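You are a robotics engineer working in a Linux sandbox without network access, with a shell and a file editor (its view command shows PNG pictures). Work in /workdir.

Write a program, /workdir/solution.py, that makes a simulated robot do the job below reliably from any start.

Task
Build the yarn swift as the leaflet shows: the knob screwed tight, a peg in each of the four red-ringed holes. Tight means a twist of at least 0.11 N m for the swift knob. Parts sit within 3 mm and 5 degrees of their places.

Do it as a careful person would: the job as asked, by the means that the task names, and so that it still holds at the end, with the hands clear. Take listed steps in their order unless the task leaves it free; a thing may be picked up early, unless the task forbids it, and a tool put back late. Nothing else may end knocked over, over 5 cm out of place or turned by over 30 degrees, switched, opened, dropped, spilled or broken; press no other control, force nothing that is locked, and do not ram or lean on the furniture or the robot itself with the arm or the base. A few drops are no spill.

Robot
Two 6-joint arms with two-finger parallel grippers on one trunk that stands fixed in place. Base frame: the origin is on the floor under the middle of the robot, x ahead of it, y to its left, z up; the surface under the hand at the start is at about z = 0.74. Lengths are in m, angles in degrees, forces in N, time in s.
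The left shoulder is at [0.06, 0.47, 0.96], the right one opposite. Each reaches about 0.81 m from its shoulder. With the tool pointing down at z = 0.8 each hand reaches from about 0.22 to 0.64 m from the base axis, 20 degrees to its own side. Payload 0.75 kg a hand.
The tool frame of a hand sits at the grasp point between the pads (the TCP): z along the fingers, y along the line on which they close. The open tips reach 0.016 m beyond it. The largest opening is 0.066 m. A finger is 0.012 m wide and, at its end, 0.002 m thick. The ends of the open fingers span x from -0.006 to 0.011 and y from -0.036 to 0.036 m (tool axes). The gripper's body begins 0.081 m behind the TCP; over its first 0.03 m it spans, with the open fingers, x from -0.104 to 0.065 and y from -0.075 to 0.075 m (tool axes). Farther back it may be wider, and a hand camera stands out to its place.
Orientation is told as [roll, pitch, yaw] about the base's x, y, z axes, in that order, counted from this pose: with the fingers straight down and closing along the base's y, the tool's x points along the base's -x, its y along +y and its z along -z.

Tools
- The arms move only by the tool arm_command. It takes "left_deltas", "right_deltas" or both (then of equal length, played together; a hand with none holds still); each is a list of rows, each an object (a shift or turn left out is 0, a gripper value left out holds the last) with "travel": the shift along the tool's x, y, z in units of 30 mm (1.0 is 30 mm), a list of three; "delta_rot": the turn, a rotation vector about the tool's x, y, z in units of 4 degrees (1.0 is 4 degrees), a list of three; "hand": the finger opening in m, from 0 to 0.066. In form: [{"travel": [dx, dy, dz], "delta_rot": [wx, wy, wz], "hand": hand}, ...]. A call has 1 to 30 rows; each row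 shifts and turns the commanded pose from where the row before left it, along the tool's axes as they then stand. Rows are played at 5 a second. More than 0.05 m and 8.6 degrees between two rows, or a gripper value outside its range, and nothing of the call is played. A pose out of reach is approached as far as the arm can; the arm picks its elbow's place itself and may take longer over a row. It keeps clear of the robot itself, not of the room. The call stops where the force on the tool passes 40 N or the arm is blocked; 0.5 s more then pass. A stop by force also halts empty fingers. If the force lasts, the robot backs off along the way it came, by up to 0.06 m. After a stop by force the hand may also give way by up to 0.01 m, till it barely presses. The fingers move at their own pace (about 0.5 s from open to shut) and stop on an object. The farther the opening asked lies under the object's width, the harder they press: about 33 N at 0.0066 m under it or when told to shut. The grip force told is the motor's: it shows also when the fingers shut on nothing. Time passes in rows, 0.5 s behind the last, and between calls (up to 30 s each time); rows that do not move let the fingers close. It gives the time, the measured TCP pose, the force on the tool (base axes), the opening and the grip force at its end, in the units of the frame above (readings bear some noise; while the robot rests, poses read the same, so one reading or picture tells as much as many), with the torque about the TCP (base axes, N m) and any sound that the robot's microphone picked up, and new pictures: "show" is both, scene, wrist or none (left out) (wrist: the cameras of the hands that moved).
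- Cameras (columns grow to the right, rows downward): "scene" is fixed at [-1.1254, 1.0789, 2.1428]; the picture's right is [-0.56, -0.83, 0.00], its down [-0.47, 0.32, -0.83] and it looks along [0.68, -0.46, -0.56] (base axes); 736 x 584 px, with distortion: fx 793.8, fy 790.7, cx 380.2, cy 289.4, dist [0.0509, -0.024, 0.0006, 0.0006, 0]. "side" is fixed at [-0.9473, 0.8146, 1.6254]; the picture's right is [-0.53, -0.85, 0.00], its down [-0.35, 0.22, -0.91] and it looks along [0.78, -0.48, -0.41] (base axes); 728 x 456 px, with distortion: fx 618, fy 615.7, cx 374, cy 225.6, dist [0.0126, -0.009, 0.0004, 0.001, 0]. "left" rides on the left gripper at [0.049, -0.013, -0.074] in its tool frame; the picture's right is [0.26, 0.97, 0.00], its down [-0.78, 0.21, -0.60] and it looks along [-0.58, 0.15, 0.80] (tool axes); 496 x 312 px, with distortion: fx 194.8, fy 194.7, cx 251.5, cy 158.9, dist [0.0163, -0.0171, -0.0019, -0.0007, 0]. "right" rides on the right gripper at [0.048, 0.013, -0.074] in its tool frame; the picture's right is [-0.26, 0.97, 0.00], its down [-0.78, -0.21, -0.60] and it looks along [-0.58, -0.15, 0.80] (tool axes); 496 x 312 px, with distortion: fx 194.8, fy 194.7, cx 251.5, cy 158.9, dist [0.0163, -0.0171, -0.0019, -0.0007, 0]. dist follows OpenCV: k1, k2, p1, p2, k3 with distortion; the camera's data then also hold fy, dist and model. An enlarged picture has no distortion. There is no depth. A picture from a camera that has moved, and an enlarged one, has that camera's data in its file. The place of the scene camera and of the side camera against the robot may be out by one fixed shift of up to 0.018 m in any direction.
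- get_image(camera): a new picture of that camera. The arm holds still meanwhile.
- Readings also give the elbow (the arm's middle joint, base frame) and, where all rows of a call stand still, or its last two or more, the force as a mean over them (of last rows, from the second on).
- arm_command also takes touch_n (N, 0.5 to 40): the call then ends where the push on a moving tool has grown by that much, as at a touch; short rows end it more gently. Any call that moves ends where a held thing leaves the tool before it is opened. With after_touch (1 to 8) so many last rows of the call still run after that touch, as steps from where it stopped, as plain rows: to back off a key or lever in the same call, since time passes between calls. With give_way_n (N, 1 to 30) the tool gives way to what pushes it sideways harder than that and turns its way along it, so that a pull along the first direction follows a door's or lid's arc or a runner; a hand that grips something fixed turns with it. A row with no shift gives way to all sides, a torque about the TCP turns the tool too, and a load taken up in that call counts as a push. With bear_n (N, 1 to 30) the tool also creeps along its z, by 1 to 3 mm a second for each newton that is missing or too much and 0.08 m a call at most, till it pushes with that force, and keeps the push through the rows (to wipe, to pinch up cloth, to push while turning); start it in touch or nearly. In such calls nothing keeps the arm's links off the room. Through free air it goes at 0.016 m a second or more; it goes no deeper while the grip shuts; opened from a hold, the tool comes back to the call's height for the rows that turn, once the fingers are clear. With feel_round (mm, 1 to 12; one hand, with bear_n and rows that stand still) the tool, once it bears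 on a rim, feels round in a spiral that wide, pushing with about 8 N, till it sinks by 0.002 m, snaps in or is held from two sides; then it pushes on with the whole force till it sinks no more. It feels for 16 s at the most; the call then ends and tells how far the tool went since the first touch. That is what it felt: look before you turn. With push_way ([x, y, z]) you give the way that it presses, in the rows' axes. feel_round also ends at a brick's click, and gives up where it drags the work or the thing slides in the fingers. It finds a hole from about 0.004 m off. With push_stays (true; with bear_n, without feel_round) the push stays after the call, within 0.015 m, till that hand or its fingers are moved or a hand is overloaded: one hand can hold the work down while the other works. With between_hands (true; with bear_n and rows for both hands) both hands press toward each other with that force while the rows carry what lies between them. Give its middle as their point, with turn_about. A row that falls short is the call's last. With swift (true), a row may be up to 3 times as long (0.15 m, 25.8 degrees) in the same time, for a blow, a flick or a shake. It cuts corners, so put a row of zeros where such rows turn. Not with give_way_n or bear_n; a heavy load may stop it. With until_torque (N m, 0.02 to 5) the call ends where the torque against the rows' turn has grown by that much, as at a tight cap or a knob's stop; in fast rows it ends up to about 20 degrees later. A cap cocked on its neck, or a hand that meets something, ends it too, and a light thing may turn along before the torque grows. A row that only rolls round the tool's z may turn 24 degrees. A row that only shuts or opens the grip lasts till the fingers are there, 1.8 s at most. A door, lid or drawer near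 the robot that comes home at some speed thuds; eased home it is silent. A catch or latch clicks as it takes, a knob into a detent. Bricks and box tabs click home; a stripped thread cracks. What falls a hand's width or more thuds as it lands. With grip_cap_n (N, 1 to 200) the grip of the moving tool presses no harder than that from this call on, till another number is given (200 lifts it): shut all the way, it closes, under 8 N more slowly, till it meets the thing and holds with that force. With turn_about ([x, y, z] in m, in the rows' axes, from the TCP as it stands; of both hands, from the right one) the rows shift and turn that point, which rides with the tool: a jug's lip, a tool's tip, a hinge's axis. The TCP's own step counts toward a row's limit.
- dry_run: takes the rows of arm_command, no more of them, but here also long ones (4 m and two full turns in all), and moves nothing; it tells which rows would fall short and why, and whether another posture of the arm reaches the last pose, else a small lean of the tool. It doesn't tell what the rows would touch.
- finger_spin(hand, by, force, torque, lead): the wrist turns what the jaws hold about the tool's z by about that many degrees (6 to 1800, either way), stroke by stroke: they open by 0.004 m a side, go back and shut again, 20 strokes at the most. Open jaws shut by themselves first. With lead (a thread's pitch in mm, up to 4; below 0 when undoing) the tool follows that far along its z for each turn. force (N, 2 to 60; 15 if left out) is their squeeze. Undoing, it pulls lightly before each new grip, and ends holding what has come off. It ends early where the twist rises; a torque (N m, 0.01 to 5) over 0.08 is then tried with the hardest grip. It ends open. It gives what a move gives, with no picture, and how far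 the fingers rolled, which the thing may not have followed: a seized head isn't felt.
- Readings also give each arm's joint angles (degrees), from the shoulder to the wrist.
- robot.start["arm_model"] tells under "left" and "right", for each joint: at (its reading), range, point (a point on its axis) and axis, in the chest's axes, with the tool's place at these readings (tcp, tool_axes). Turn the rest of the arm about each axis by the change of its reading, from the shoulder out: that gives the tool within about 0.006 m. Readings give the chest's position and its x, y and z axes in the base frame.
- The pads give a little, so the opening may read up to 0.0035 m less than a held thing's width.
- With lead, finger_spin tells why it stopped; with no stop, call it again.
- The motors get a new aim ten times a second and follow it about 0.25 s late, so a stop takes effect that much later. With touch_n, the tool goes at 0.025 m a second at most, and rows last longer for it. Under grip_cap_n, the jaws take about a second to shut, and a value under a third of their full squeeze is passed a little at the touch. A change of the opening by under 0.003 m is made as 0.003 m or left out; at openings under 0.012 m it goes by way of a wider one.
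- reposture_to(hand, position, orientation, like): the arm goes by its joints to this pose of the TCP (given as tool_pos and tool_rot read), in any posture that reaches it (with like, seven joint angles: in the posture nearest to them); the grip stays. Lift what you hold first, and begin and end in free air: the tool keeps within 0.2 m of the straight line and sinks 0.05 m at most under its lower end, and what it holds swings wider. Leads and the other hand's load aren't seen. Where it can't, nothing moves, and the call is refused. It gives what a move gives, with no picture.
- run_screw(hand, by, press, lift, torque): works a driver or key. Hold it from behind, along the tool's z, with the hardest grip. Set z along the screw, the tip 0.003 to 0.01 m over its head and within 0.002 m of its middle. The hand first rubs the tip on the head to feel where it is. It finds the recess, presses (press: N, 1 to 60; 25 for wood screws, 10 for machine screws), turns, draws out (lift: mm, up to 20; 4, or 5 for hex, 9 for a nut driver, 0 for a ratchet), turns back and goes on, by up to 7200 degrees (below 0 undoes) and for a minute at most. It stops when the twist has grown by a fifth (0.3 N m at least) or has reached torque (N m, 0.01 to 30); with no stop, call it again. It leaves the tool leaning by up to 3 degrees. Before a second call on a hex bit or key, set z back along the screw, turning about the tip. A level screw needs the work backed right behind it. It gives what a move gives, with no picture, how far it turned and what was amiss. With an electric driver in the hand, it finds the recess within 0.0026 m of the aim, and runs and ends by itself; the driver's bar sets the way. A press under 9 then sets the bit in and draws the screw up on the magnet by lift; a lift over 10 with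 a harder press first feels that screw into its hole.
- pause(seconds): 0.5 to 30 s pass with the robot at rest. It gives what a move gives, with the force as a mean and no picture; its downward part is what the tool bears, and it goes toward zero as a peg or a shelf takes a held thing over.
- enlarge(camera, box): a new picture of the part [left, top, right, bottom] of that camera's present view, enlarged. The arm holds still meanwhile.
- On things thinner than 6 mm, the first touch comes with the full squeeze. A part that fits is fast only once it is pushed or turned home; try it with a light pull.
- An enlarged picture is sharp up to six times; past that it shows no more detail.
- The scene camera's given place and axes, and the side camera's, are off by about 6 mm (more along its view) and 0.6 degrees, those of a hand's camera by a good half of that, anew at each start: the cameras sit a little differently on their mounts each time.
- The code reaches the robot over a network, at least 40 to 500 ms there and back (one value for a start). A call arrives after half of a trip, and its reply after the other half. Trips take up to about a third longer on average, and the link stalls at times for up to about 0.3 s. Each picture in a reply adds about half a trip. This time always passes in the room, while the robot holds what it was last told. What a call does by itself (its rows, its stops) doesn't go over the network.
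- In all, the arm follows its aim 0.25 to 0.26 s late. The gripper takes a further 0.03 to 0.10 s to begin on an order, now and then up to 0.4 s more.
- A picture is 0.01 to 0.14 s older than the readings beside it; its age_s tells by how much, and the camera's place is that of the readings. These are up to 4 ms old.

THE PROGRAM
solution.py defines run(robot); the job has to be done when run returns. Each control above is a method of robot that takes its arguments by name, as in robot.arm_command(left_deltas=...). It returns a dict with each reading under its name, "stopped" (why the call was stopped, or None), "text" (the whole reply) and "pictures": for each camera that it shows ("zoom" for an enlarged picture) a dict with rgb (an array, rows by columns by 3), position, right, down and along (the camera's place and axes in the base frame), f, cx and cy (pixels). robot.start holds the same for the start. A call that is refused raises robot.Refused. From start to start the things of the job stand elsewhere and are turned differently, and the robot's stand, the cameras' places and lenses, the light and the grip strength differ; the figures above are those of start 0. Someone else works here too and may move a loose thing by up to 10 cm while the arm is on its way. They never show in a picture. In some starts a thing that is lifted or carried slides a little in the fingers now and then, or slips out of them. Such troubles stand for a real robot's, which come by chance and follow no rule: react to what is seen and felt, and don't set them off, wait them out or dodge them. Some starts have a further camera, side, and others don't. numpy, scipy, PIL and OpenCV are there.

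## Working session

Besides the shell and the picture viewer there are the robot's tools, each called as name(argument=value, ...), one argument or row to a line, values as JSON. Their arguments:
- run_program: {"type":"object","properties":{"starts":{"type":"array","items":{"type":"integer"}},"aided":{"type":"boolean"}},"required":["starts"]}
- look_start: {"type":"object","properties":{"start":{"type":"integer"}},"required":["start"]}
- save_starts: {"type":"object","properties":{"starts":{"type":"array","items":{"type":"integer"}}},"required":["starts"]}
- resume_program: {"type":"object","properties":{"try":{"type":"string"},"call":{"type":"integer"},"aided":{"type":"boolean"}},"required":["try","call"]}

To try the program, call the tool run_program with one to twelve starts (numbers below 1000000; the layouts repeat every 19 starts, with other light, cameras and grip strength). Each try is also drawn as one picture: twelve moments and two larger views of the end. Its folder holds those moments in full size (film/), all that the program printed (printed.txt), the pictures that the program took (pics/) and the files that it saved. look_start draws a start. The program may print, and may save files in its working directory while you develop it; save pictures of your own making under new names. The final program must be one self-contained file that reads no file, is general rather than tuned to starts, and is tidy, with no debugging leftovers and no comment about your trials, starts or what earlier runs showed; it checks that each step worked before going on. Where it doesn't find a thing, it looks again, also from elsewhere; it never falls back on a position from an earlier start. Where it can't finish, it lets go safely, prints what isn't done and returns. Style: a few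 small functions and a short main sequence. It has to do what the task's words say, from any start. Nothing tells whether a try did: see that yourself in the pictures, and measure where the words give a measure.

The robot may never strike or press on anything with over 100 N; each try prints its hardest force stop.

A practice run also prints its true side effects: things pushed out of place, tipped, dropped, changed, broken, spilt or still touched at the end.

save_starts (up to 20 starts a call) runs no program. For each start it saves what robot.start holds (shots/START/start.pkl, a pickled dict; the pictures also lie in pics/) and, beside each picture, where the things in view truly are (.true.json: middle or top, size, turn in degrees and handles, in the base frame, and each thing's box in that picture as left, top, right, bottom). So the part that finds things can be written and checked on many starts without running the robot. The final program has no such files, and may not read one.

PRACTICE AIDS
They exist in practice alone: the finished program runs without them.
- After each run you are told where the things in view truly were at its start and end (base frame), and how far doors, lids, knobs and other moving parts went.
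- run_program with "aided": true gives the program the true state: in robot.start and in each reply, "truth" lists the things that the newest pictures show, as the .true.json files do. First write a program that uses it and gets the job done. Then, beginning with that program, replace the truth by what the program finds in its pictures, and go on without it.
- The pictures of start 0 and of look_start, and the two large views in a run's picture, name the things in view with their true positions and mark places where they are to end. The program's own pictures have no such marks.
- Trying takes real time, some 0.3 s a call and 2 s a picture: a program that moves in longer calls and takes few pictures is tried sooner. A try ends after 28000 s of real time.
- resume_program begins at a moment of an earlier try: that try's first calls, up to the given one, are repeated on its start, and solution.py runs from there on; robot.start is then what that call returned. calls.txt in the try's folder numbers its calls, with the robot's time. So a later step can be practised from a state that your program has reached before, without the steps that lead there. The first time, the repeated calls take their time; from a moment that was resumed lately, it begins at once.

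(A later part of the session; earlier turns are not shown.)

```bash
cd /workdir && wc dev/main.py && sed -n 1,330p dev/main.py
```

```text
  537  3287 27030 dev/main.py


# ----------------------------------------------------------------- finding

WORK = upright((0.418, -0.03, BENCH), 55 * DEG)     # where both hands reach and the swift turns clear of everything
LEGS, ARMS, TOP, TIP = 0.022, 0.042, 0.058, 0.07    # heights: top of the legs, bottom and top of the arms, spindle's tip
RACK = [upright((x, -0.035, 0.01)) for x in (-0.09, -0.03, 0.03, 0.09)]     # the pegs' places in their tray
LOOKOUTS = {'left': [(0.5, 0.33, -105), (0.5, 0.44, -105), (0.44, 0.2, -105), (0.44, 0.3, -20),
                     (0.42, 0.05, -105), (0.42, 0.05, -20)],
            'right': [(0.44, -0.29, 100), (0.44, -0.19, 100), (0.44, -0.39, 100), (0.44, -0.25, 15),
                      (0.44, -0.03, 100), (0.44, -0.03, 15)]}


def sight_foot(arm, view, poses, shifts, step):
    score, T = view.search(FOOT, poses, shifts, step)
    T, share = view.fit(FOOT, T, (0.02, 0.02, 0.02, 0.1, 0.1, 0.1), (12, 8, 6, 4, 3, 2, 2), by_colour=True)
    log('foot', round(score, 2), round(share, 2), desc(T))
    if score > 0.42 and share > 0.5:
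        arm.sightings.append((view.joints, np.linalg.inv(view.camera) @ T))
        arm.calibrate()
        return True


def survey(arm):
    """Finds the foot and calibrates the arm on it, looking from many sides."""
    arm.sightings, arm.offsets, arm.mount = [], np.zeros(6), arm.told_mount
    for point in WORK[:3, 3] + [(0, 0.04, 0), (0.1, 0.1, 0), (-0.07, 0.13, 0), (0.12, -0.05, 0)]:
        if sight_foot(arm, arm.look_at(point, 0.34), turns(upright(point), range(0, 90, 5)), grid(0.18, 0.012), 0.012):
            break
    else:
        raise Trouble('the foot is not in sight')
    for distance, swing, lean in ((0.26, 0, 0), (0.2, 60, 0), (0.28, 90, 15), (0.19, 0, 0),
                                  (0.2, -60, 0), (0.28, -90, 15), (0.3, -30, 25), (0.19, 20, 28)):
        view = arm.look_at(arm.foot[:3, 3], distance, swing * DEG, lean * DEG)
        sight_foot(arm, view, turns(arm.foot, range(-9, 10, 3)), grid(0.04, 0.008), 0.008)
    log('CAL', arm.side, desc(arm.foot), np.degrees(arm.offsets), mm(np.linalg.inv(arm.told_mount) @ arm.mount), round(arm.cost, 1), len(arm.sightings))
    if len(arm.sightings) < 7:
        raise Trouble('the foot has gone out of sight')


def locate_foot(arm, view, span=0.02, turn=3):
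    """Where the foot stands. It counts as unmoved unless another place fits the picture clearly better."""
    found = view.search(FOOT, turns(arm.foot, range(-turn, turn + 1, 3)), grid(span, 0.004), 0.005)[1]
    kept, moved = (view.fit(FOOT, T, (slack, slack, 1e-4, 1e-3, 1e-3, 0.05), by_colour=True)
                   for T, slack in ((arm.foot, 0.0004), (found, 0.0004 + span)))
    T, share = moved if moved[1] > kept[1] + 0.1 else kept
    log('foot at', round(kept[1], 2), round(moved[1], 2), desc(T), mm(T) - mm(arm.foot)); PICS[-1]['lying'] = (FOOT.name, T, arm.foot)
    if share < 0.25:
        raise Trouble('the foot is not where it was')
    arm.foot = upright((*T[:2, 3], BENCH), heading(T))
    return arm.foot


def locate(view, shape, near, span=0.012, turn=0, height=0.003):
    """Where a part stands that is known to within `span` metres, `turn` degrees and `height` metres."""
    score, T = view.search(shape, turns(near, np.arange(-turn, turn + 0.1, 0.5)), grid(span, 0.002), 0.002, by_colour=False)
    T, share = max((view.fit(shape, T @ frame((x, 0, 0)), (0.005, 0.005, height, 0.002, 0.002, 0.02))
                    for x in (0, 0.004, -0.004, 0.008, -0.008)), key=lambda fit: fit[1])
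    log('lying', shape.name, round(score, 2), round(share, 2), desc(T)); PICS[-1]['lying'] = (shape.name, T, near)
    if share < (0.3 if shape is SWIFT else 0.5):
        raise Trouble(f'the {shape.name} is not where it was')
    return upright(T[:3, 3], heading(T))


def scan(arm):
    """Pictures of the arm's side of the bench, from one lookout after another."""
    for x, y, yaw in LOOKOUTS[arm.side]:
        point = np.array([x, y, BENCH])
        yield point, arm.look_at(point, 0.37, arm.bearing(point) - yaw * DEG)


def find(arm, shape, swift=None):
    """Looks for a loose part, anywhere but on the swift, and makes sure of it from close by."""
    for point, view in scan(arm):
        if swift is not None:
            view.hide_part(SWIFT, swift, 0.008)
        middle = upright(point + (0, 0, 0.004))
        if shape in (PALE, DARK):
            score, T = view.search(shape, turns(middle, range(-90, 90, 2)), grid(0.18, 0.008), 0.006)
            shifts = grid(0.012, 0.002, 0.08) @ T[:3, :3].T
            T = view.search(shape, turns(T, np.arange(-3, 3.1, 0.5)), shifts, 0.002, by_colour=False)[1]
        else:
            score, T = view.search(shape, [frame(shift) @ middle for shift in grid(0.16, 0.08)], grid(0.04, 0.003), 0.0035)
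        log('find', shape.name, round(score, 2), desc(T)); PICS[-1]['lying'] = (shape.name, T, T)
        if score > (0.78 if shape is KNOB else 0.5):
            with suppress(Trouble):
                close = 0.2 if shape in (PALE, DARK) else 0.28
                return locate(arm.look_at(T[:3, 3], close), shape, T, 0.016, 2 * (shape in (PALE, DARK)))
    raise Trouble(f'the {shape.name} is not in sight')


def find_tray(arm):
    """The peg tray, with its rack on the side of negative y."""
    for point, view in scan(arm):
        score, T = view.search(TRAY, turns(upright(point), range(-90, 90, 4)), grid(0.2, 0.008), 0.008)
        T, share = view.fit(TRAY, T, (0.01, 0.01, 0.0002, 0.001, 0.001, 0.1), (8, 6, 4, 3), by_colour=True)
        log('tray', round(score, 2), round(share, 2), desc(T)); PICS[-1]['lying'] = (TRAY.name, T, T)
        if score > 0.55:
            T = upright(T[:3, 3], heading(T))
            return min(turns(T, (0, 180)), key=lambda T: view.colour(grey, place(T, grid(0, 0.005, 0.1) + RACK[0][:3, 3] * (0, 1, 2))))
    raise Trouble('the peg tray is not in sight')


def locate_swift(arm, near):
    """The crossed arms, heading along the end of the pale one that is nearest to the heading of `near`."""
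    view = arm.look_at(near[:3, 3], 0.33)
    T = view.search(SWIFT, turns(near, range(0, 90, 2)), grid(0.024, 0.004), 0.004, by_colour=False)[1]
    T = locate(view, SWIFT, T, 0.006, 2, 0.0002)
    T = max(turns(T, (0, 90)), key=lambda T: view.colour(blond, place(T, grid(0, 0.005, 0.1) + (0, 0, 0.016))))
    arm.foot[:2, 3] = T[:2, 3]
    view.hide_part(SWIFT, T, 0.003)
    locate_foot(arm, view, 0, 45)
    return facing(T, heading(near), np.pi)


def locate_peg(view, near):
    """A peg in the rack, by its head against the grey tray."""
    score, T = view.search(SEATED_PEG, [near], grid(0.008, 0.002), 0.002)
    T, share = view.fit(SEATED_PEG, T, (0.005, 0.005, 1e-4, 1e-3, 1e-3, 1e-3), by_colour=True)
    log('racked', round(score, 2), round(share, 2), between(near, T)[:2] * 1000); PICS[-1]['lying'] = (PEG.name, T, near)
    if score < 0.33 or np.linalg.norm(between(near, T)[:2]) > 0.007:
        raise Trouble('the peg is not in its place in the rack')
    return upright(T[:3, 3], heading(near))


def locate_ring(view, near, span):
    score, T = view.search(RING, [near], grid(span, 0.001), 0.0012)
    log('ring', round(score, 2), desc(T)); PICS[-1]['lying'] = (RING.name, T, near)
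    if score < 0.1:
        raise Trouble('the red ring is not in sight')
    return T


def in_hand(arm):
    """Takes a picture and finds in it how the part lies in the hand; the part is then left out of the view."""
    view, shape = arm.look(), arm.load
    pads, before = view.tool @ frame((0.004, 0, 0.01)), view.tool @ arm.held
    poses = [pads @ frame(turn=(0, angle * DEG, 0)) @ np.linalg.inv(pads) @ before
             for angle in np.arange(-shape.sway, shape.sway + 1, 1.5)]
    slides = grid(0.005, 0.00125, 0.005)[:, [1, 2, 0]] + (0, 0, 0.005)
    score, T = view.search(shape, poses, slides @ view.tool[:3, :3].T, 0.001, by_colour=False)
    slack = (0.004, 0.002, 0.003, 0.005, 0.0005 + 0.002 * shape.sway, 0.005)
    T, share = max((view.fit(shape, start, slack, (5, 3, 2, 2)) for start in (before, T)), key=lambda fit: fit[1])
    d = between(before, T); log('held', shape.name, round(score, 2), round(share, 2), d[:3] * 1000, np.degrees(d[3:]), mm(np.linalg.inv(view.tool) @ T)); PICS[-1]['held'] = (shape.name, T, before)
    if share < 0.3:
        raise Trouble(f'the {shape.name} does not sit right in the hand')
    view.hide_part(shape, T, 0.0005)
    arm.held = np.linalg.inv(view.tool) @ T
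    return view


# ---------------------------------------------------------------- handling

HAND_BOXES = np.array([(-0.008, 0.012, 0.006, 0.0, 0.018), (-0.02, 0.02, 0.02, -0.035, 0.0),
                       (-0.03, 0.03, 0.03, -0.081, -0.035), (0.03, 0.067, 0.01, -0.1, -0.063),
                       (-0.04, 0.04, 0.05, -0.2, -0.081), (-0.104, 0.067, 0.05, -0.2, -0.105)])


def rim(length, width, height):
    """Points along the upper edges of a box."""
    points = grid(width, 0.004, length - width)
    return points[(np.abs(points) > (length - 0.003, width - 0.003, 1)).any(axis=1)] + (0, 0, height)


def obstacles(foot, tray, pegs, swift=None):
    """Points on the things that the hand has to keep clear of."""
    peg = np.vstack([ring(0.009, z, count=12) for z in np.arange(0.106, 0, -0.01)])
    parts = [place(foot, leg) for leg in crossed([rim(0.14, 0.02, LEGS)])]
    parts += [place(tray, rim(0.128, 0.08, 0.024)), place(tray, rim(0.128, 0.084, 0.024))] + [place(tray @ T, peg) for T in pegs]
    return np.vstack(parts + [place(swift, bar) for bar in crossed([rim(0.22, 0.016, 0.016)]) if swift is not None])


def choose_grip(arm, point, yaw, leans, opening, obstacles):
    """The tool pose at `point` that keeps clear of the obstacles and heads nearest to `yaw`."""
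    back, front, side, top, bottom = HAND_BOXES.T

    def merit(T):
        x, y, z = place(np.linalg.inv(T), obstacles).T[:, :, None]
        gaps = x - np.clip(x, back, front), np.maximum(np.abs(y) - side - opening / 2, 0), z - np.clip(z, top, bottom)
        return (min(np.linalg.norm(gaps, axis=0).min(), 0.007) - 0.001 * abs(heading(T) - yaw) - 0.003 * (1 + T[2, 2])
                - (not arm.reaches(raised(T, 0.04))))

    best = max((pointing(point, arm.bearing(point) + swing * DEG, lean * DEG)
                for swing in range(-130, 131, 10) for lean in leans), key=merit)
    log('grip', desc(best), round(merit(best) * 1000, 1))
    return best


def close_on(arm, part, grip, width, care=0.001):
    """Sinks the open hand to `grip`, a pose in the part's frame, and shuts it."""
    if arm.lower(part, np.linalg.inv(grip), mouth=0.012, care=care) > 0.008:
        raise Trouble('something is in the way of the fingers')
    arm.play([], hand=0.0)
    if abs(arm.opening() + 0.0013 - width) > 0.003:
        raise Trouble('the fingers have missed')


def lift(arm, shape, part, grip):
    close_on(arm, part, grip, shape.width)
    arm.load, arm.held, arm.origin = shape, np.linalg.inv(arm.pose()) @ part, part
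    arm.held[1, 3] = 0
    arm.rise(0.035)
    in_hand(arm)


def take(arm, shape, part, tool):
    """Looks at the part once more from just above, grips it with the tool pose `tool`, and lifts it."""
    if shape not in (PALE, DARK):
        part = upright(part[:3, 3], heading(tool))
    arm.travel(raised(tool, 0.06), hand=shape.width + 0.016)
    lift(arm, shape, locate(arm.look(), shape, part, height=0.002), np.linalg.inv(part) @ tool)


def carry(arm, goal):
    """Brings the part in the hand to `goal`. The long arms stay low over their tray and keep away from the leaflet."""
    height = 0.91
    if arm.load in (PALE, DARK):
        for y in arm.pose()[1, 3], goal[1, 3]:
            height = 0.83 if y > 0.2 else 0.9
            arm.go(pointing((0.39, max(y, 0.12), height), 0, 17 * DEG))
    arm.travel(goal @ np.linalg.inv(arm.held), height=height)


def release(arm, margin=0.015):
    arm.load = None
    arm.play([], hand=min(arm.opening() + margin, OPEN))
    arm.rise(0.05)


def put_on_spindle(arm, goal, mouth, home, sits, below=None, wiggles=6):
    """Lines the part in the hand up over the foot, and lowers it until it `sits` within a range of heights over `goal`.

    `below` is the shape and pose of what is on the spindle already and hides the foot."""
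    hover = BENCH + TIP + 0.022 - goal[2, 3]
    carry(arm, raised(goal, hover + 0.008))
    for nudge in (0, -0.0015, 0.0015):
        arm.go(raised(goal, hover) @ np.linalg.inv(arm.held), step=0.012)
        view = in_hand(arm)
        if below:
            view.hide_part(*below, 0.003)
        goal = upright((*locate_foot(arm, view)[:2, 3], goal[2, 3]), heading(goal)); PICS[-1]['goal'] = goal
        first = arm.lower(goal @ frame((nudge, 0, 0)), arm.held, mouth, wiggles=wiggles, home=home)
        in_hand(arm)
        left = between(goal, arm.pose() @ arm.held)[2]
        log('SEAT', arm.load.name, 'nudge', nudge, 'left', round(first * 1000, 1), round(left * 1000, 1), 'off', between(goal, arm.pose() @ arm.held)[:2] * 1000, 'F', arm.push())
        if sits[0] < left < sits[1]:
            return
        arm.rise(hover - left - 0.01)
    raise Trouble(f'the {arm.load.name} does not go onto the spindle')


def press_on(arm, slat, home, wiggles):
    """Presses one arm of the swift down and level with a fingertip on either side of the spindle.

    It is wiggled until it is less than `home` too high; returns how much that is in the end."""
    below = facing(slat @ upright((0, 0, 0.012), 90 * DEG), arm.bearing(slat[:3, 3]), np.pi)
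    tips = pointing((0.004, 0, 0.0165), 0)
    arm.travel(raised(below @ tips, 0.04), height=0.85, hand=0.05)
    left = arm.lower(below, np.linalg.inv(tips), mouth=0.02, care=0.001, wiggles=wiggles, home=home + 0.004) - 0.004
    log('PRESS', round(left * 1000, 1), arm.push())
    arm.rise(0.03)
    return left


def square_up(arm, slat):
    """Grips an arm that is wedged askew in the notch, and works it upright."""
    slat, grip = facing(slat, arm.bearing(slat[:3, 3]), np.pi), pointing((-0.026, 0, 0.0225), 0, 10 * DEG)
    arm.travel(raised(slat @ grip, 0.05), height=0.85, hand=0.046)
    close_on(arm, slat, grip, DARK.width + 0.002)
    for width in (0.003, 0.005, 0.006):
        arm.play([arm.inverse(frame(shift) @ arm.commanded()) - arm.offsets for shift in width * WIGGLE]); log('SQUARE', arm.opening())
        if arm.opening() < DARK.width:
            break
    release(arm)


def slide(arm, part, goal):
    """Slides the gripped thing over the bench, from the pose `part` to `goal`."""
    held = np.linalg.inv(arm.pose()) @ part
    arm.go(raised(goal, 0.005) @ np.linalg.inv(held), step=0.008)
    for _ in range(2):
        off = between(goal, arm.pose() @ held) * (1, 1, 0, 0, 0, 1)
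        arm.go(arm.commanded() @ held @ frame(-off[:3], -off[3:]) @ np.linalg.inv(held), step=0.004)


def screw_tight(arm, height):
    """Turns the gripped knob clockwise, stroke by stroke, until it holds a twist well above the one asked for."""
    for _ in range(16):
        stop = arm.roll(135 * DEG, until_torque=0.15); log('stroke', desc(arm.pose()), arm.twist(), arm.opening(), round(arm.aim[5] / DEG), stop)
        if stop:
            for _ in range(12):
                arm.roll(arm.aim[5] + 3 * DEG); log('creep', arm.twist())
                if arm.twist() > 0.2:
                    return
        arm.play([], hand=KNOB.width + 0.01)
        arm.roll(-135 * DEG)
        arm.go(raised(arm.commanded(), (height - arm.pose()[2, 3]) / 2), hand=0.0)
        if abs(arm.opening() + 0.002 - KNOB.width) > 0.003:
            raise Trouble('the knob is not on the spindle')
    raise Trouble('the knob does not get tight')


def grip_knob(arm, swift):
    seat, grip = upright(swift[:3, 3] + (0, 0, 0.018), arm.bearing(swift[:3, 3])), pointing((0, 0, 0.0215), 0)
    arm.travel(raised(seat @ grip, 0.05), height=0.88, hand=0.048)
    close_on(arm, seat, grip, KNOB.width)


def turn_swift(arm, swift, by):
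    """Turns the swift with the open fingers astride one of its arms."""
    def fork(angle):
        point = place(upright(swift[:3, 3], angle), (0.11, 0, 0.021))[0]
        return pointing(point, arm.bearing(point), 7 * DEG) @ upright(yaw=wrap(arm.bearing(point) - angle - np.pi))

    start = heading(facing(swift, -95 * DEG - by / 2, 90 * DEG))
    arm.travel(raised(fork(start), 0.04), hand=0.05)
    if arm.lower(fork(start) @ pointing((0, 0, 0), 0), pointing((0, 0, 0), 0), mouth=0.012, care=0.002) > 0.006:
        raise Trouble('the fingers do not get astride the arm')
    arm.play([], hand=0.034)
    arm.go(*map(fork, np.linspace(start, start + by + 0.07 * np.sign(by), 10)), step=0.008)
    release(arm)


def peg_stands(view, hole):
    """A peg in the hole hides the side of the ring that faces away from the camera."""
    T, points = locate_ring(view, hole, 0.016), ring(0.0088, 0)
    return view.colour(scarlet, place(T, points[points @ unit(view.eye(T) * (1, 1, 0)) < -0.006])) < 0.2


def put_in_ring(arm, near):
```

```bash
cd /workdir && sed -n '331,$p' dev/main.py
```

```text
    """Puts the peg in the hand into the ringed hole near `near`. The arm of the swift gives a little under it."""
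    carry(arm, raised(near, 0.045))
    for nudge in (0, -0.0015, 0.0015, 0):
        arm.go(raised(near, 0.03) @ np.linalg.inv(arm.held), step=0.012)
        view = in_hand(arm)
        T = view.fit(RING, locate_ring(view, near, 0.03), (0.005, 0.005, 0.0002, 0.002, 0.002, 0.002), (4, 3, 2, 2))[0]
        near = upright(T[:3, 3], heading(near)); PICS[-1]['goal'] = near
        left = arm.lower(near @ frame((nudge, 0, -0.018)), arm.held, 0.018, wiggles=4, home=0.006)
        view = in_hand(arm)
        shoulder = view.tool @ arm.held @ frame((0, 0, 0.014))
        off = between(shoulder, locate_ring(view, shoulder, 0.014))[:2]
        log('SEAT peg', nudge, 'left', round(left * 1000, 1), 'off', off * 1000, 'F', arm.push(), desc(near))
        if np.linalg.norm(off) < 0.0045:
            return near
        arm.rise(0.025)
    raise Trouble('the peg does not go into its hole')


def let_go(arm):
    """Empties the hand after a trouble: what it still holds goes back to where it came from."""
    if arm.load and arm.opening() > arm.load.width - 0.005:
        with suppress(Trouble):
            arm.rise(0.06)
            carry(arm, raised(arm.origin, 0.04))
            arm.lower(arm.origin, arm.held, mouth=0.016, wiggles=3 * (arm.load is PEG))
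    release(arm)
    arm.park()


# ------------------------------------------------------------------- steps

class Job:
    """The steps of the leaflet. Each can be begun anew after a trouble."""

    def __init__(self, robot):
        self.left, self.right = Arm(robot, 'left'), Arm(robot, 'right')
        self.swift = self.first = None
        self.knob_on, self.rings_tried = False, set()

    def set_foot(self, arm, leeway=(0.005, 0.008)):
        """Slides the foot by one of its legs to the work spot."""
        survey(arm)
        for _ in range(4):
            foot = facing(arm.foot, arm.bearing(arm.foot[:3, 3]), 90 * DEG)
            goal = facing(WORK, heading(foot), 90 * DEG)
            if (np.abs(foot - goal)[:2, 3] < leeway).all() and abs(heading(foot) - heading(goal)) < 20 * leeway[0]:
                return
            grips = [pointing((-0.045 - lean / 1000, 0, 0.026), 0, lean * DEG) for lean in range(0, 45, 3)]
            grip = next((g for g in grips if all(arm.reaches(raised(T @ g, 0.03)) for T in (foot, goal))), grips[-1])
            arm.travel(raised(foot @ grip, 0.04), height=0.87, hand=OPEN)
            close_on(arm, foot, grip, 0.041, care=0.003)
            slide(arm, foot, goal)
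            release(arm)
            arm.foot = goal
            locate_foot(arm, arm.look_at(WORK[:3, 3], 0.24), 0.04, 12)
        raise Trouble('the foot does not stay at the work spot')

    def fit_collar(self, arm):
        self.set_foot(arm, (0.025, 0.025))
        tray = find_tray(arm)
        collar = find(arm, COLLAR)
        point = collar[:3, 3] + (0, 0, 0.0215)
        take(arm, COLLAR, collar, choose_grip(arm, point, arm.bearing(point), (0, 10, 20), 0.052, obstacles(arm.foot, tray, RACK)))
        goal = upright(arm.foot[:3, 3] + (0, 0, LEGS), arm.bearing(WORK[:3, 3]))
        put_on_spindle(arm, goal, mouth=0.038, home=0.003, sits=(-0.005, 0.0045))
        release(arm)

    def take_arm(self, arm, shape, off_centre):
        slat = find(arm, shape)
        slat = facing(slat, arm.bearing(slat[:3, 3]), np.pi)
        take(arm, shape, slat, slat @ pointing((-off_centre, 0, 0.0195), 0, 17 * DEG))

    def fit_pale_arm(self, arm):
        locate_foot(arm, arm.look_at(WORK[:3, 3], 0.26), 0.06, 15)
        self.take_arm(arm, PALE, 0.016)
        self.swift = upright(arm.foot[:3, 3] + (0, 0, ARMS), -11 * DEG)
        put_on_spindle(arm, self.swift, mouth=0.018, home=0.003, sits=(-0.005, 0.008))
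        release(arm)

    def fit_dark_arm(self, arm):
        view = arm.look_at(self.swift[:3, 3], 0.25)
        self.swift = locate(view, PALE, self.swift, 0.02, 10, 0.0002)
        view.hide_part(PALE, self.swift, 0.003)
        self.swift[:2, 3] = locate_foot(arm, view, 0.04, 12)[:2, 3]
        self.take_arm(arm, DARK, 0.025)
        put_on_spindle(arm, self.swift @ upright(yaw=-90 * DEG), mouth=0.016, home=0.005, sits=(-0.005, 0.012),
                       below=(PALE, self.swift), wiggles=4)
        release(arm)

    def join_arms(self, arm):
        """Presses the dark arm down until it is flush with the pale one."""
        for _ in range(3):
            self.swift = locate_swift(arm, self.swift)
            dark, level = self.swift @ upright(yaw=90 * DEG), press_on(arm, self.swift, 0.004, 3)
            if level < 0.004 and press_on(arm, dark, level + 0.0015, 2) < level + 0.002:
                return
            square_up(arm, dark)
        raise Trouble('the arms do not sit in each other')

    def turn(self, arm, by):
        turn_swift(arm, self.swift, by)
        self.swift = locate_swift(arm, self.swift @ upright(yaw=by / 2))

    def take_knob(self, arm):
        """Turns the swift's arms out of the way if need be, and picks the knob up."""
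        try:
            knob = find(arm, KNOB, self.swift)
        except Trouble:
            self.turn(arm, -45 * DEG)
            knob = find(arm, KNOB, self.swift)
        x, y = between(self.swift, knob)[:2]
        if min(abs(x), abs(y)) < 0.06 and np.hypot(x, y) < 0.28:
            self.turn(arm, wrap(np.arctan2(y, x) + 45 * DEG, 90 * DEG))
        point, others = knob[:3, 3] + (0, 0, 0.0225), obstacles(arm.foot, find_tray(arm), RACK, self.swift)
        take(arm, KNOB, knob, choose_grip(arm, point, arm.bearing(point), (0,), 0.048, others))

    def fit_knob(self, arm):
        self.swift = locate_swift(arm, self.swift)
        seat = upright(self.swift[:3, 3] + (0, 0, 0.016), arm.bearing(WORK[:3, 3]))
        if self.knob_on and arm.look().colour(coal, place(seat, ring(0.008, 0.026))) > 0.5:
            grip_knob(arm, self.swift)
        else:
            self.take_knob(arm)
            put_on_spindle(arm, seat, mouth=0.012, home=0.006, sits=(0.0025, 0.011), below=(SWIFT, self.swift), wiggles=2)
            self.knob_on, arm.load = True, None
        screw_tight(arm, seat[2, 3] + 0.0235)
        self.swift[:2, 3] = arm.pose()[:2, 3]
        release(arm, OPEN)

    def centre_swift(self, arm):
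        """Slides the swift back by its knob if it has wandered from where its arms turn clear of everything."""
        self.swift = locate_swift(arm, self.swift)
        if np.linalg.norm((self.swift - WORK)[:2, 3]) > 0.012:
            grip_knob(arm, self.swift)
            slide(arm, upright(self.swift[:3, 3]), upright((*WORK[:2, 3], self.swift[2, 3])))
            release(arm)
            self.swift[:2, 3] = WORK[:2, 3]
            self.swift = locate_swift(arm, self.swift)

    def bring_ring(self, arm, number):
        """Turns a ring to the one spot where the pegs are put in, with the arms over the foot's legs."""
        self.centre_swift(arm)
        if self.first is None:
            self.first = heading(facing(arm.foot, heading(self.swift), 90 * DEG))
        for _ in range(5):
            by = wrap(heading(facing(arm.foot, self.first - number * 90 * DEG, 90 * DEG)) - heading(self.swift)); log('by', round(by / DEG, 1))
            if abs(by) < (3 if number == 3 else 8) * DEG:
                return facing(self.swift, -135 * DEG, 90 * DEG) @ upright((0.15, 0, 0.016), np.pi)
            self.turn(arm, by)
        raise Trouble('the swift does not turn')

    def take_peg(self, arm, number):
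        """Takes a peg from the first place in the rack that has one."""
        tray = find_tray(arm)
        for k in np.roll(range(4), -number):
            peg, others = tray @ RACK[k], obstacles(arm.foot, tray, RACK[k + 1:])
            tool = choose_grip(arm, peg[:3, 3] + (0, 0, 0.06), heading(tray) + 90 * DEG, (15,), 0.032, others)
            arm.travel(raised(tool, 0.085), hand=0.032)
            with suppress(Trouble):
                peg = locate_peg(arm.look(), upright(peg[:3, 3], heading(tool)))
                break
        else:
            raise Trouble('no peg is left in the rack')
        lift(arm, PEG, peg, pointing((0, 0, 0.06), 0, 15 * DEG))

    def fit_peg(self, arm, number):
        hole = self.bring_ring(arm, number)
        if number in self.rings_tried and peg_stands(arm.look_at(hole[:3, 3], 0.22, 0, 15 * DEG), hole):
            return
        self.take_peg(arm, number)
        self.rings_tried.add(number)
        hole = put_in_ring(arm, hole)
        release(arm)
        if not peg_stands(arm.look(), hole):
            raise Trouble('the peg does not stand in its hole')

    def attempt(self, arm, step, *arguments):
        """Does one step with one arm, the other parked; after a trouble it lets go and begins the step anew."""
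        for _ in range(4):
            try:
                (self.right if arm is self.left else self.left).park()
                if arm.aim is None:
                    arm.park()
                arm.reposture(arm.aim)
                step(arm, *arguments)
                return True
            except Trouble as trouble:
                print(f'Trouble: {trouble}.'); log('TROUBLE', trouble, arm.reply['t'])
                with suppress(Trouble):
                    let_go(arm)
        return False


def run(robot):
    job = Job(robot)
    steps = [('foot', job.left, job.set_foot), ('collar', job.right, job.fit_collar),
             ('pale arm', job.left, job.fit_pale_arm), ('dark arm', job.left, job.fit_dark_arm),
             ('joint', job.right, job.join_arms), ('knob', job.right, job.fit_knob)]
    steps += [(f'peg {k + 1}', job.right, job.fit_peg, k) for k in range(4)]
    for k, (name, *step) in enumerate(steps):
        log('==', name, job.left.reply['t'], job.right.reply['t'], round(time.time() - T0)); TAG[0] = name
        if not job.attempt(*step):
            print('Not done:', ', '.join(name for name, *_ in steps[k:]))
            break
    for arm in (job.left, job.right):
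        with suppress(Trouble):
            arm.park()
```

```bash
cd /workdir && cat dev/tools.py dev/tail.py dev/build.sh dev/ed.py dev/sum.sh; echo ------; cat dev/mock3.py; echo
```

```text
# ---- dev only
import pickle, time
np.set_printoptions(precision=2, suppress=True, linewidth=220)
LOG = open('log.txt', 'w'); PICS = []; REC = []
def log(*a): print(*a, file=LOG, flush=True)
def dump(): pickle.dump(PICS, open('pics.pkl', 'wb')); pickle.dump(REC, open('rec.pkl', 'wb'))
def mm(T): return np.round(T[:3, 3] * 1000, 1)
def desc(T): return f'{mm(T)} yaw {heading(T) / DEG:.1f} tilt {np.degrees(T[:2, 2] * np.sign(T[2, 2])).round(1)}'
TAG = ['']
_look = Arm.look
def look(self):
    v = _look(self); PICS.append(dict(tag=TAG[0], side=self.side, rgb=v.rgb.astype(np.uint8), lens=v.lens, joints=v.joints, tool=v.tool, camera=v.camera, opening=self.opening(), mount=self.mount, bench=self.bench, offsets=self.offsets)); return v
Arm.look = look
_play = Arm.play
def play(self, path, *a, **k):
    _play(self, path, *a, **k); r = self.reply; s = self.side; cmd = self.forward(self.aim + self.offsets)[0]; T = self.pose(); dq = np.degrees(self.aim - self.inverse(self.reading()))
    REC.append(dict(side=s, aim=self.aim, q=self.inverse(self.reading()), t=r['t'], force=r[s + '_force'], tag=TAG[0], jr=np.array(r[s + '_joint angles'])[JOINTS], T=T, cmd=cmd))
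    log('  ', s[0], len(path), r['t'], 'at', desc(T), 'lag', np.round((T - cmd)[:3, 3] * 1000, 1), dq.round(1), 'F', r[s + '_force'], 'open', r[s + '_opening'], r['stopped'] or '', 'SHORT' if 'out of reach' in r['text'] else '')
Arm.play = play
def truth(robot, name): return [t for t in robot.start.get('truth', []) if t['name'] == name]
_run = run; T0 = time.time()
def run(robot):
    try: _run(robot); log('END', round(time.time() - T0))
    finally: dump()
#!/bin/bash
# build.sh secs file... -> solution.py
cd /workdir; W=$1; shift; (echo "WATCH=$W"; cat dev/watchdog.py; for f in "$@"; do cat dev/$f.py; done) > solution.py
import re
c=open('/workdir/dev/core.py').read(); m=open('/workdir/dev/main.py').read()
def sub(s,a,b):
    assert s.count(a)==1,(s.count(a),a); return s.replace(a,b)
def func(s,name,new):
    assert s.count(name)==1,name
    i=s.index(name); ind=len(s[:i])-len(s[:i].rstrip(' '))
    j=re.compile(r'\n\n+ {0,%d}\S'%ind).search(s+'\n\nX',i)
    return s[:i]+new.strip()+s[j.start():]
def save(): open('/workdir/dev/core.py','w').write(c); open('/workdir/dev/main.py','w').write(m)
#!/bin/bash
# sum.sh run from to : the log without the per-move lines
awk "/== $2/,/== ${3:-zzz}/" /workdir/runs/$1/log.txt | grep -vE "^(   |foot [0-9]|stroke.*None)" | sed -e 's/tilt \[-\?0\. \+-\?0\.\]//' -e 's/  */ /g' | cut -c1-${W:-140}
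------
"""Runs solution.py against the kinematic stand-in; vision is stubbed by a tiny world model."""
import sys; sys.path.insert(0,'/workdir/dev')
from mock import *
os.makedirs('/tmp/mock',exist_ok=True); os.chdir('/tmp/mock')
def up(*names):
    f=sys._getframe(1)
    while f:
        if f.f_code.co_name in names: return f
        f=f.f_back
class Rb(Robot):
    strokes=0
    def reply(s,**k): return dict(Robot.reply(s,**k),stopped=None,text='',left_force=[0,0,0],right_force=[0,0,0],t=s.n,right_wrist_torque=[0,0,0.3])
    def arm_command(s,**k):
        r=Robot.arm_command(s,**k)
        for h in s.K:
            if s.r[h+'_opening']==0:
                f=up('close_on'); r[h+'_opening']=s.r[h+'_opening']=(f.f_locals['width'] if f else 0.032)-0.0015
        if 'until_torque' in k:
            s.strokes+=1
            if s.strokes>2: r['stopped']='torque'
        return r
    def get_image(s,camera):
        p=dict(s.start['pictures'][camera]); P0,Ra=pose(s.start,camera); P1,Rb_=s.P[camera]; D=Rb_@Ra.T
        p['position']=P1+D@(np.array(p['position'])-P0)
        for k in('right','down','along'): p[k]=D@np.array(p[k])
        return s.reply(pictures={camera:p})
for st in sys.argv[1:]:
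    g={}; exec(compile(open('/workdir/solution.py').read(),'solution.py','exec'),g); rb=Rb(int(st)); t=time.time()
    names={'foot':'swift foot','collar':'bearing collar','pale arm':'pale swift arm','dark arm':'dark swift arm','knob':'swift knob','peg tray':'peg tray'}
    W={}
    for k,n in names.items():
        th=[x for x in rb.start['truth'] if x['name']==n]
        if th: th=th[0]; W[k]=g['upright']((*th['centre'][:2],th['foot_top_z'][0]),np.radians(th['yaw']+(90 if k=='peg tray' else 0)))
    W.setdefault('collar',g['upright']((0.5,-0.15,0.74))); W.setdefault('knob',g['upright']((0.4,-0.2,0.74)))
    real_search,real_fit,done=g['View'].search,g['View'].fit,set()
    def search(s,shape,poses,*a,**k):
        key=(shape.name,sys._getframe(1).f_code.co_name,sys._getframe(1).f_lineno)
        if key not in done:
            done.add(key); t0=time.time(); real_search(s,shape,poses,*a,**k)
            if time.time()-t0>1: print('slow',key,round(time.time()-t0,1))
        who=key[1]
        if who=='sight_foot': return 1.0,W['foot']
        if who=='locate_foot':
            W['foot']=g['facing'](g['WORK'],g['heading'](poses[len(poses)//2]),np.pi/2); return 1.0,W['foot']
        if who in('find','find_tray'): return 1.0,W[shape.name]
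        if who=='locate_swift': return 1.0,W.setdefault('swift',poses[0])
        return 1.0,poses[len(poses)//2]
    def fit(s,shape,T,*a,**k):
        key=('fit',shape.name,sys._getframe(1).f_lineno)
        if key not in done: done.add(key); real_fit(s,shape,T,*a,**k)
        return T,1.0
    real_colour=g['View'].colour
    def colour(s,tint,points):
        real_colour(s,tint,points)
        if tint.__name__=='scarlet': return 0
        if tint.__name__=='grey': return points[:,1].mean()
        d=points[-1]-points[0]; return abs(d@W['swift'][:3,0])
    real_turn=g['turn_swift']
    def turn_swift(arm,swift,by,*a,**k):
        real_turn(arm,swift,by,*a,**k); W['swift']=W['swift']@g['upright'](yaw=by)
    g['View'].search,g['View'].fit,g['View'].colour,g['turn_swift']=search,fit,colour,turn_swift
    real_put=g['put_on_spindle']; g['put_on_spindle']=lambda *a,**k: real_put(*a,**dict(k,sits=(-1,1)))
    g['run'](rb); print(st,'ok',rb.n,'calls',round(time.time()-t,1),'s')
```

```bash
cd /workdir && cat dev/off.py dev/ov.py dev/state.py dev/x5.py; ls runs | tail -30; ls shots
```

```text
"""offline helpers"""
import sys,pickle,json,glob,os; sys.path.insert(0,'/workdir/dev')
exec(open('/workdir/dev/core.py').read())
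from sheet import sheet
from lay import things
np.set_printoptions(precision=2,suppress=True,linewidth=220)
def mm(T): return np.round(T[:3,3]*1000,1)
def desc(T): return f'{mm(T)} yaw {heading(T) / DEG:.1f} tilt {np.degrees(T[:2, 2] * np.sign(T[2, 2])).round(1)}'
def view_of(d):
    K=d['lens']; v=View(dict(rgb=d['rgb'],f=K[0,0],fy=K[1,1],cx=K[0,2],cy=K[1,2],dist=np.zeros(5)),d['joints'],d['tool'],d['camera'],d.get('bench')); v.d=d; [v.hide(place(v.tool,f)) for f in fingers(d['opening'])]; return v
def pics(run): return pickle.load(open(f'/workdir/runs/{run}/pics.pkl','rb'))
def draw(v,shape,T,scale=2,col=(0,255,0),im=None,step=0.002,found=False):
    if im is None: im=cv2.resize(v.rgb.astype(np.uint8),None,fx=scale,fy=scale,interpolation=cv2.INTER_CUBIC)
    U=v.pixels(place(T,shape.outline((np.linalg.inv(T)@v.camera)[:3,3],step)[0]))
    for us,c in ((U,col),)+(((v.edges(shape,T,2)[1],(255,0,255)),) if found else ()):
        for u in us:
            if np.abs(u).max()<1500: cv2.circle(im,tuple(np.round(((u+0.5)*scale-0.5)*16).astype(int).tolist()),10,c,-1,cv2.LINE_AA,4)
    return im
def masked(v):
    im=v.rgb.copy(); cs,_=cv2.findContours(v.free,cv2.RETR_LIST,cv2.CHAIN_APPROX_NONE); cv2.drawContours(im,cs,-1,(255,0,0),1); return im
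def tpose(t): return upright((*t['centre'][:2],t['foot_top_z'][0]),t.get('yaw',0)*DEG)
def crop(im,u,w,h,scale=2):
    x,y=((np.array(u)+0.5)*scale).astype(int); im=cv2.copyMakeBorder(im,h,h,w,w,0); return im[y+h//2:y+h//2+h,x+w//2:x+w//2+w].copy()
SH={s.name:s for s in (FOOT,COLLAR,PALE,DARK,KNOB,PEG,RING,SWIFT,TRAY)}
def overlay(d,scale=4,size=(480,400),at=None):
    v=view_of(d); im=cv2.resize((255*(v.rgb/255.)**0.75).astype(np.uint8),None,fx=scale,fy=scale,interpolation=cv2.INTER_CUBIC); c=at
    for k in ('held','lying'):
        if k in d:
            n,T,_=d[k]; im=draw(v,SH[n],T,scale,im=im,step=0.003); c=v.pixels(place(T,[0,0,0.01]))[0] if c is None else c
    if 'goal' in d:
        for u in v.pixels(place(d['goal'],ring(0.0045,0,count=16))): cv2.circle(im,tuple(((u+.5)*scale-.5).round().astype(int).tolist()),1,(255,0,0),-1)
    return crop(im,(250,120) if c is None else c,*size,scale)
exec(open('/workdir/dev/off.py').read())
if len(sys.argv)<3:
    P=pics(sys.argv[1]); print(' '.join(f"{i}:{p['tag']}{'H' if 'held' in p else ''}{'L' if 'lying' in p else ''}{'G' if 'goal' in p else ''}" for i,p in enumerate(P) if p['tag']!='foot'))
else:
    ims=[];tags=[]; sc=float(os.environ.get('S',4))
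    for run,idx in zip(sys.argv[1::2],sys.argv[2::2]):
        P=pics(run)
        for i in eval(idx): ims.append(overlay(P[i],sc,(440,360))); tags.append(f"{run[4:]} {i} {P[i]['tag']}")
    sheet(ims,'/workdir/pics/sheet.png',size=(440,360),tags=tags)
"""state.py run call_time -> dev/st.py : the arms' state for a resumed try"""
import sys,pickle,numpy as np
run,t=sys.argv[1],float(sys.argv[2]); n=int(run.split('start')[1])
P=pickle.load(open(f'/workdir/runs/{run}/pics.pkl','rb')); R=pickle.load(open(f'/workdir/runs/{run}/rec.pkl','rb'))
s=pickle.load(open(f'/workdir/shots/{n}/start.pkl','rb'))
keep={k:v for k,v in s.items() if k.startswith(('left_','right_','chest','arm_model'))}
keep['pictures']={k:{a:np.array(s['pictures'][k][a]).tolist() for a in ('position','right','down','along')} for k in ('left','right')}
arms={}
for side in ('left','right'):
    p=[p for p in P if p['side']==side][-1]; r=[r for r in R if r['side']==side and r['t']<=t][-1]
    arms[side]=dict(offsets=p['offsets'].tolist(),mount=p['mount'].tolist(),bench=np.array(p['bench']).tolist(),aim=r['aim'].tolist())
open('/workdir/dev/st.py','w').write(f'''
FIRST={keep!r}
SAVED={arms!r}
def resumed(robot):
    class Fake: start=FIRST
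    out=[]
    for side in ('left','right'):
        a=Arm(Fake,side); a.robot,a.reply=robot,robot.start
        for k,v in SAVED[side].items(): setattr(a,k,np.array(v))
        out.append(a)
    return out
''')
def tr(robot, tag):
    r = robot.get_image(camera='right')
    log('TRUTH', tag, [(t['name'][:4], t['centre'], t.get('yaw'), t.get('tilt'), t['foot_top_z']) for t in r.get('truth', []) if t['name'] in ('pale swift arm', 'dark swift arm', 'swift foot', 'bearing collar')])
def zoom(arm, point, name, half=45):
    v = arm.look(); u = v.pixels(np.array([point]))[0]
    box = [int(u[0] - half * 1.59), int(u[1] - half), int(u[0] + half * 1.59), int(u[1] + half)]
    box = [max(box[0], 0), max(box[1], 0), min(box[2], 495), min(box[3], 311)]
    p = arm.robot.enlarge(camera=arm.side, box=box)['pictures']['zoom']
    cv2.imwrite(name + '.png', p['rgb'][..., ::-1])
def run(robot):
    try: work(robot)
    except Trouble as t: print('TROUBLE', t); log('TROUBLE', t)
    finally: dump()
def work(robot):
    L, R = resumed(robot); TAG[0] = 'joint'
    R.foot = upright((0.4211, -0.0223, BENCH), 56.7 * DEG)
    R.reposture(R.inverse(pointing((0.3, -0.55, 1.02), 0)))
    swift = locate_swift(R, upright((0.4203, -0.0227, BENCH + ARMS)))
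    tr(robot, 'start')
    dark = facing(swift @ upright(yaw=90 * DEG), 90 * DEG, np.pi)
    grip = pointing((-0.026, 0, 0.0225), 0, 10 * DEG)
    R.travel(raised(dark @ grip, 0.05), height=0.85, hand=0.046)
    R.lower(dark, np.linalg.inv(grip), mouth=0.012, care=0.001)
    R.play([], hand=0.0); tr(robot, 'shut')
    for w in (0.003, 0.005):
        base = R.commanded()
        R.play([R.inverse(frame(s) @ base) - R.offsets for s in w * WIGGLE]); tr(robot, 'wiggled')
    R.play([], hand=0.044); tr(robot, 'open')
    R.rise(0.04); tr(robot, 'after')
017_start3
017_start5
017_start9
018_start16
019_start16
020_start16
021_start23
021_start25
021_start26
021_start27
021_start28
021_start29
021_start30
021_start31
021_start32
021_start34
021_start35
021_start36
022_start38
022_start40
022_start41
022_start42
022_start43
022_start45
022_start46
022_start49
022_start50
022_start53
022_start55
022_start56
0
1
10
11
12
13
14
15
16
17
18
2
3
4
5
6
7
8
9
```

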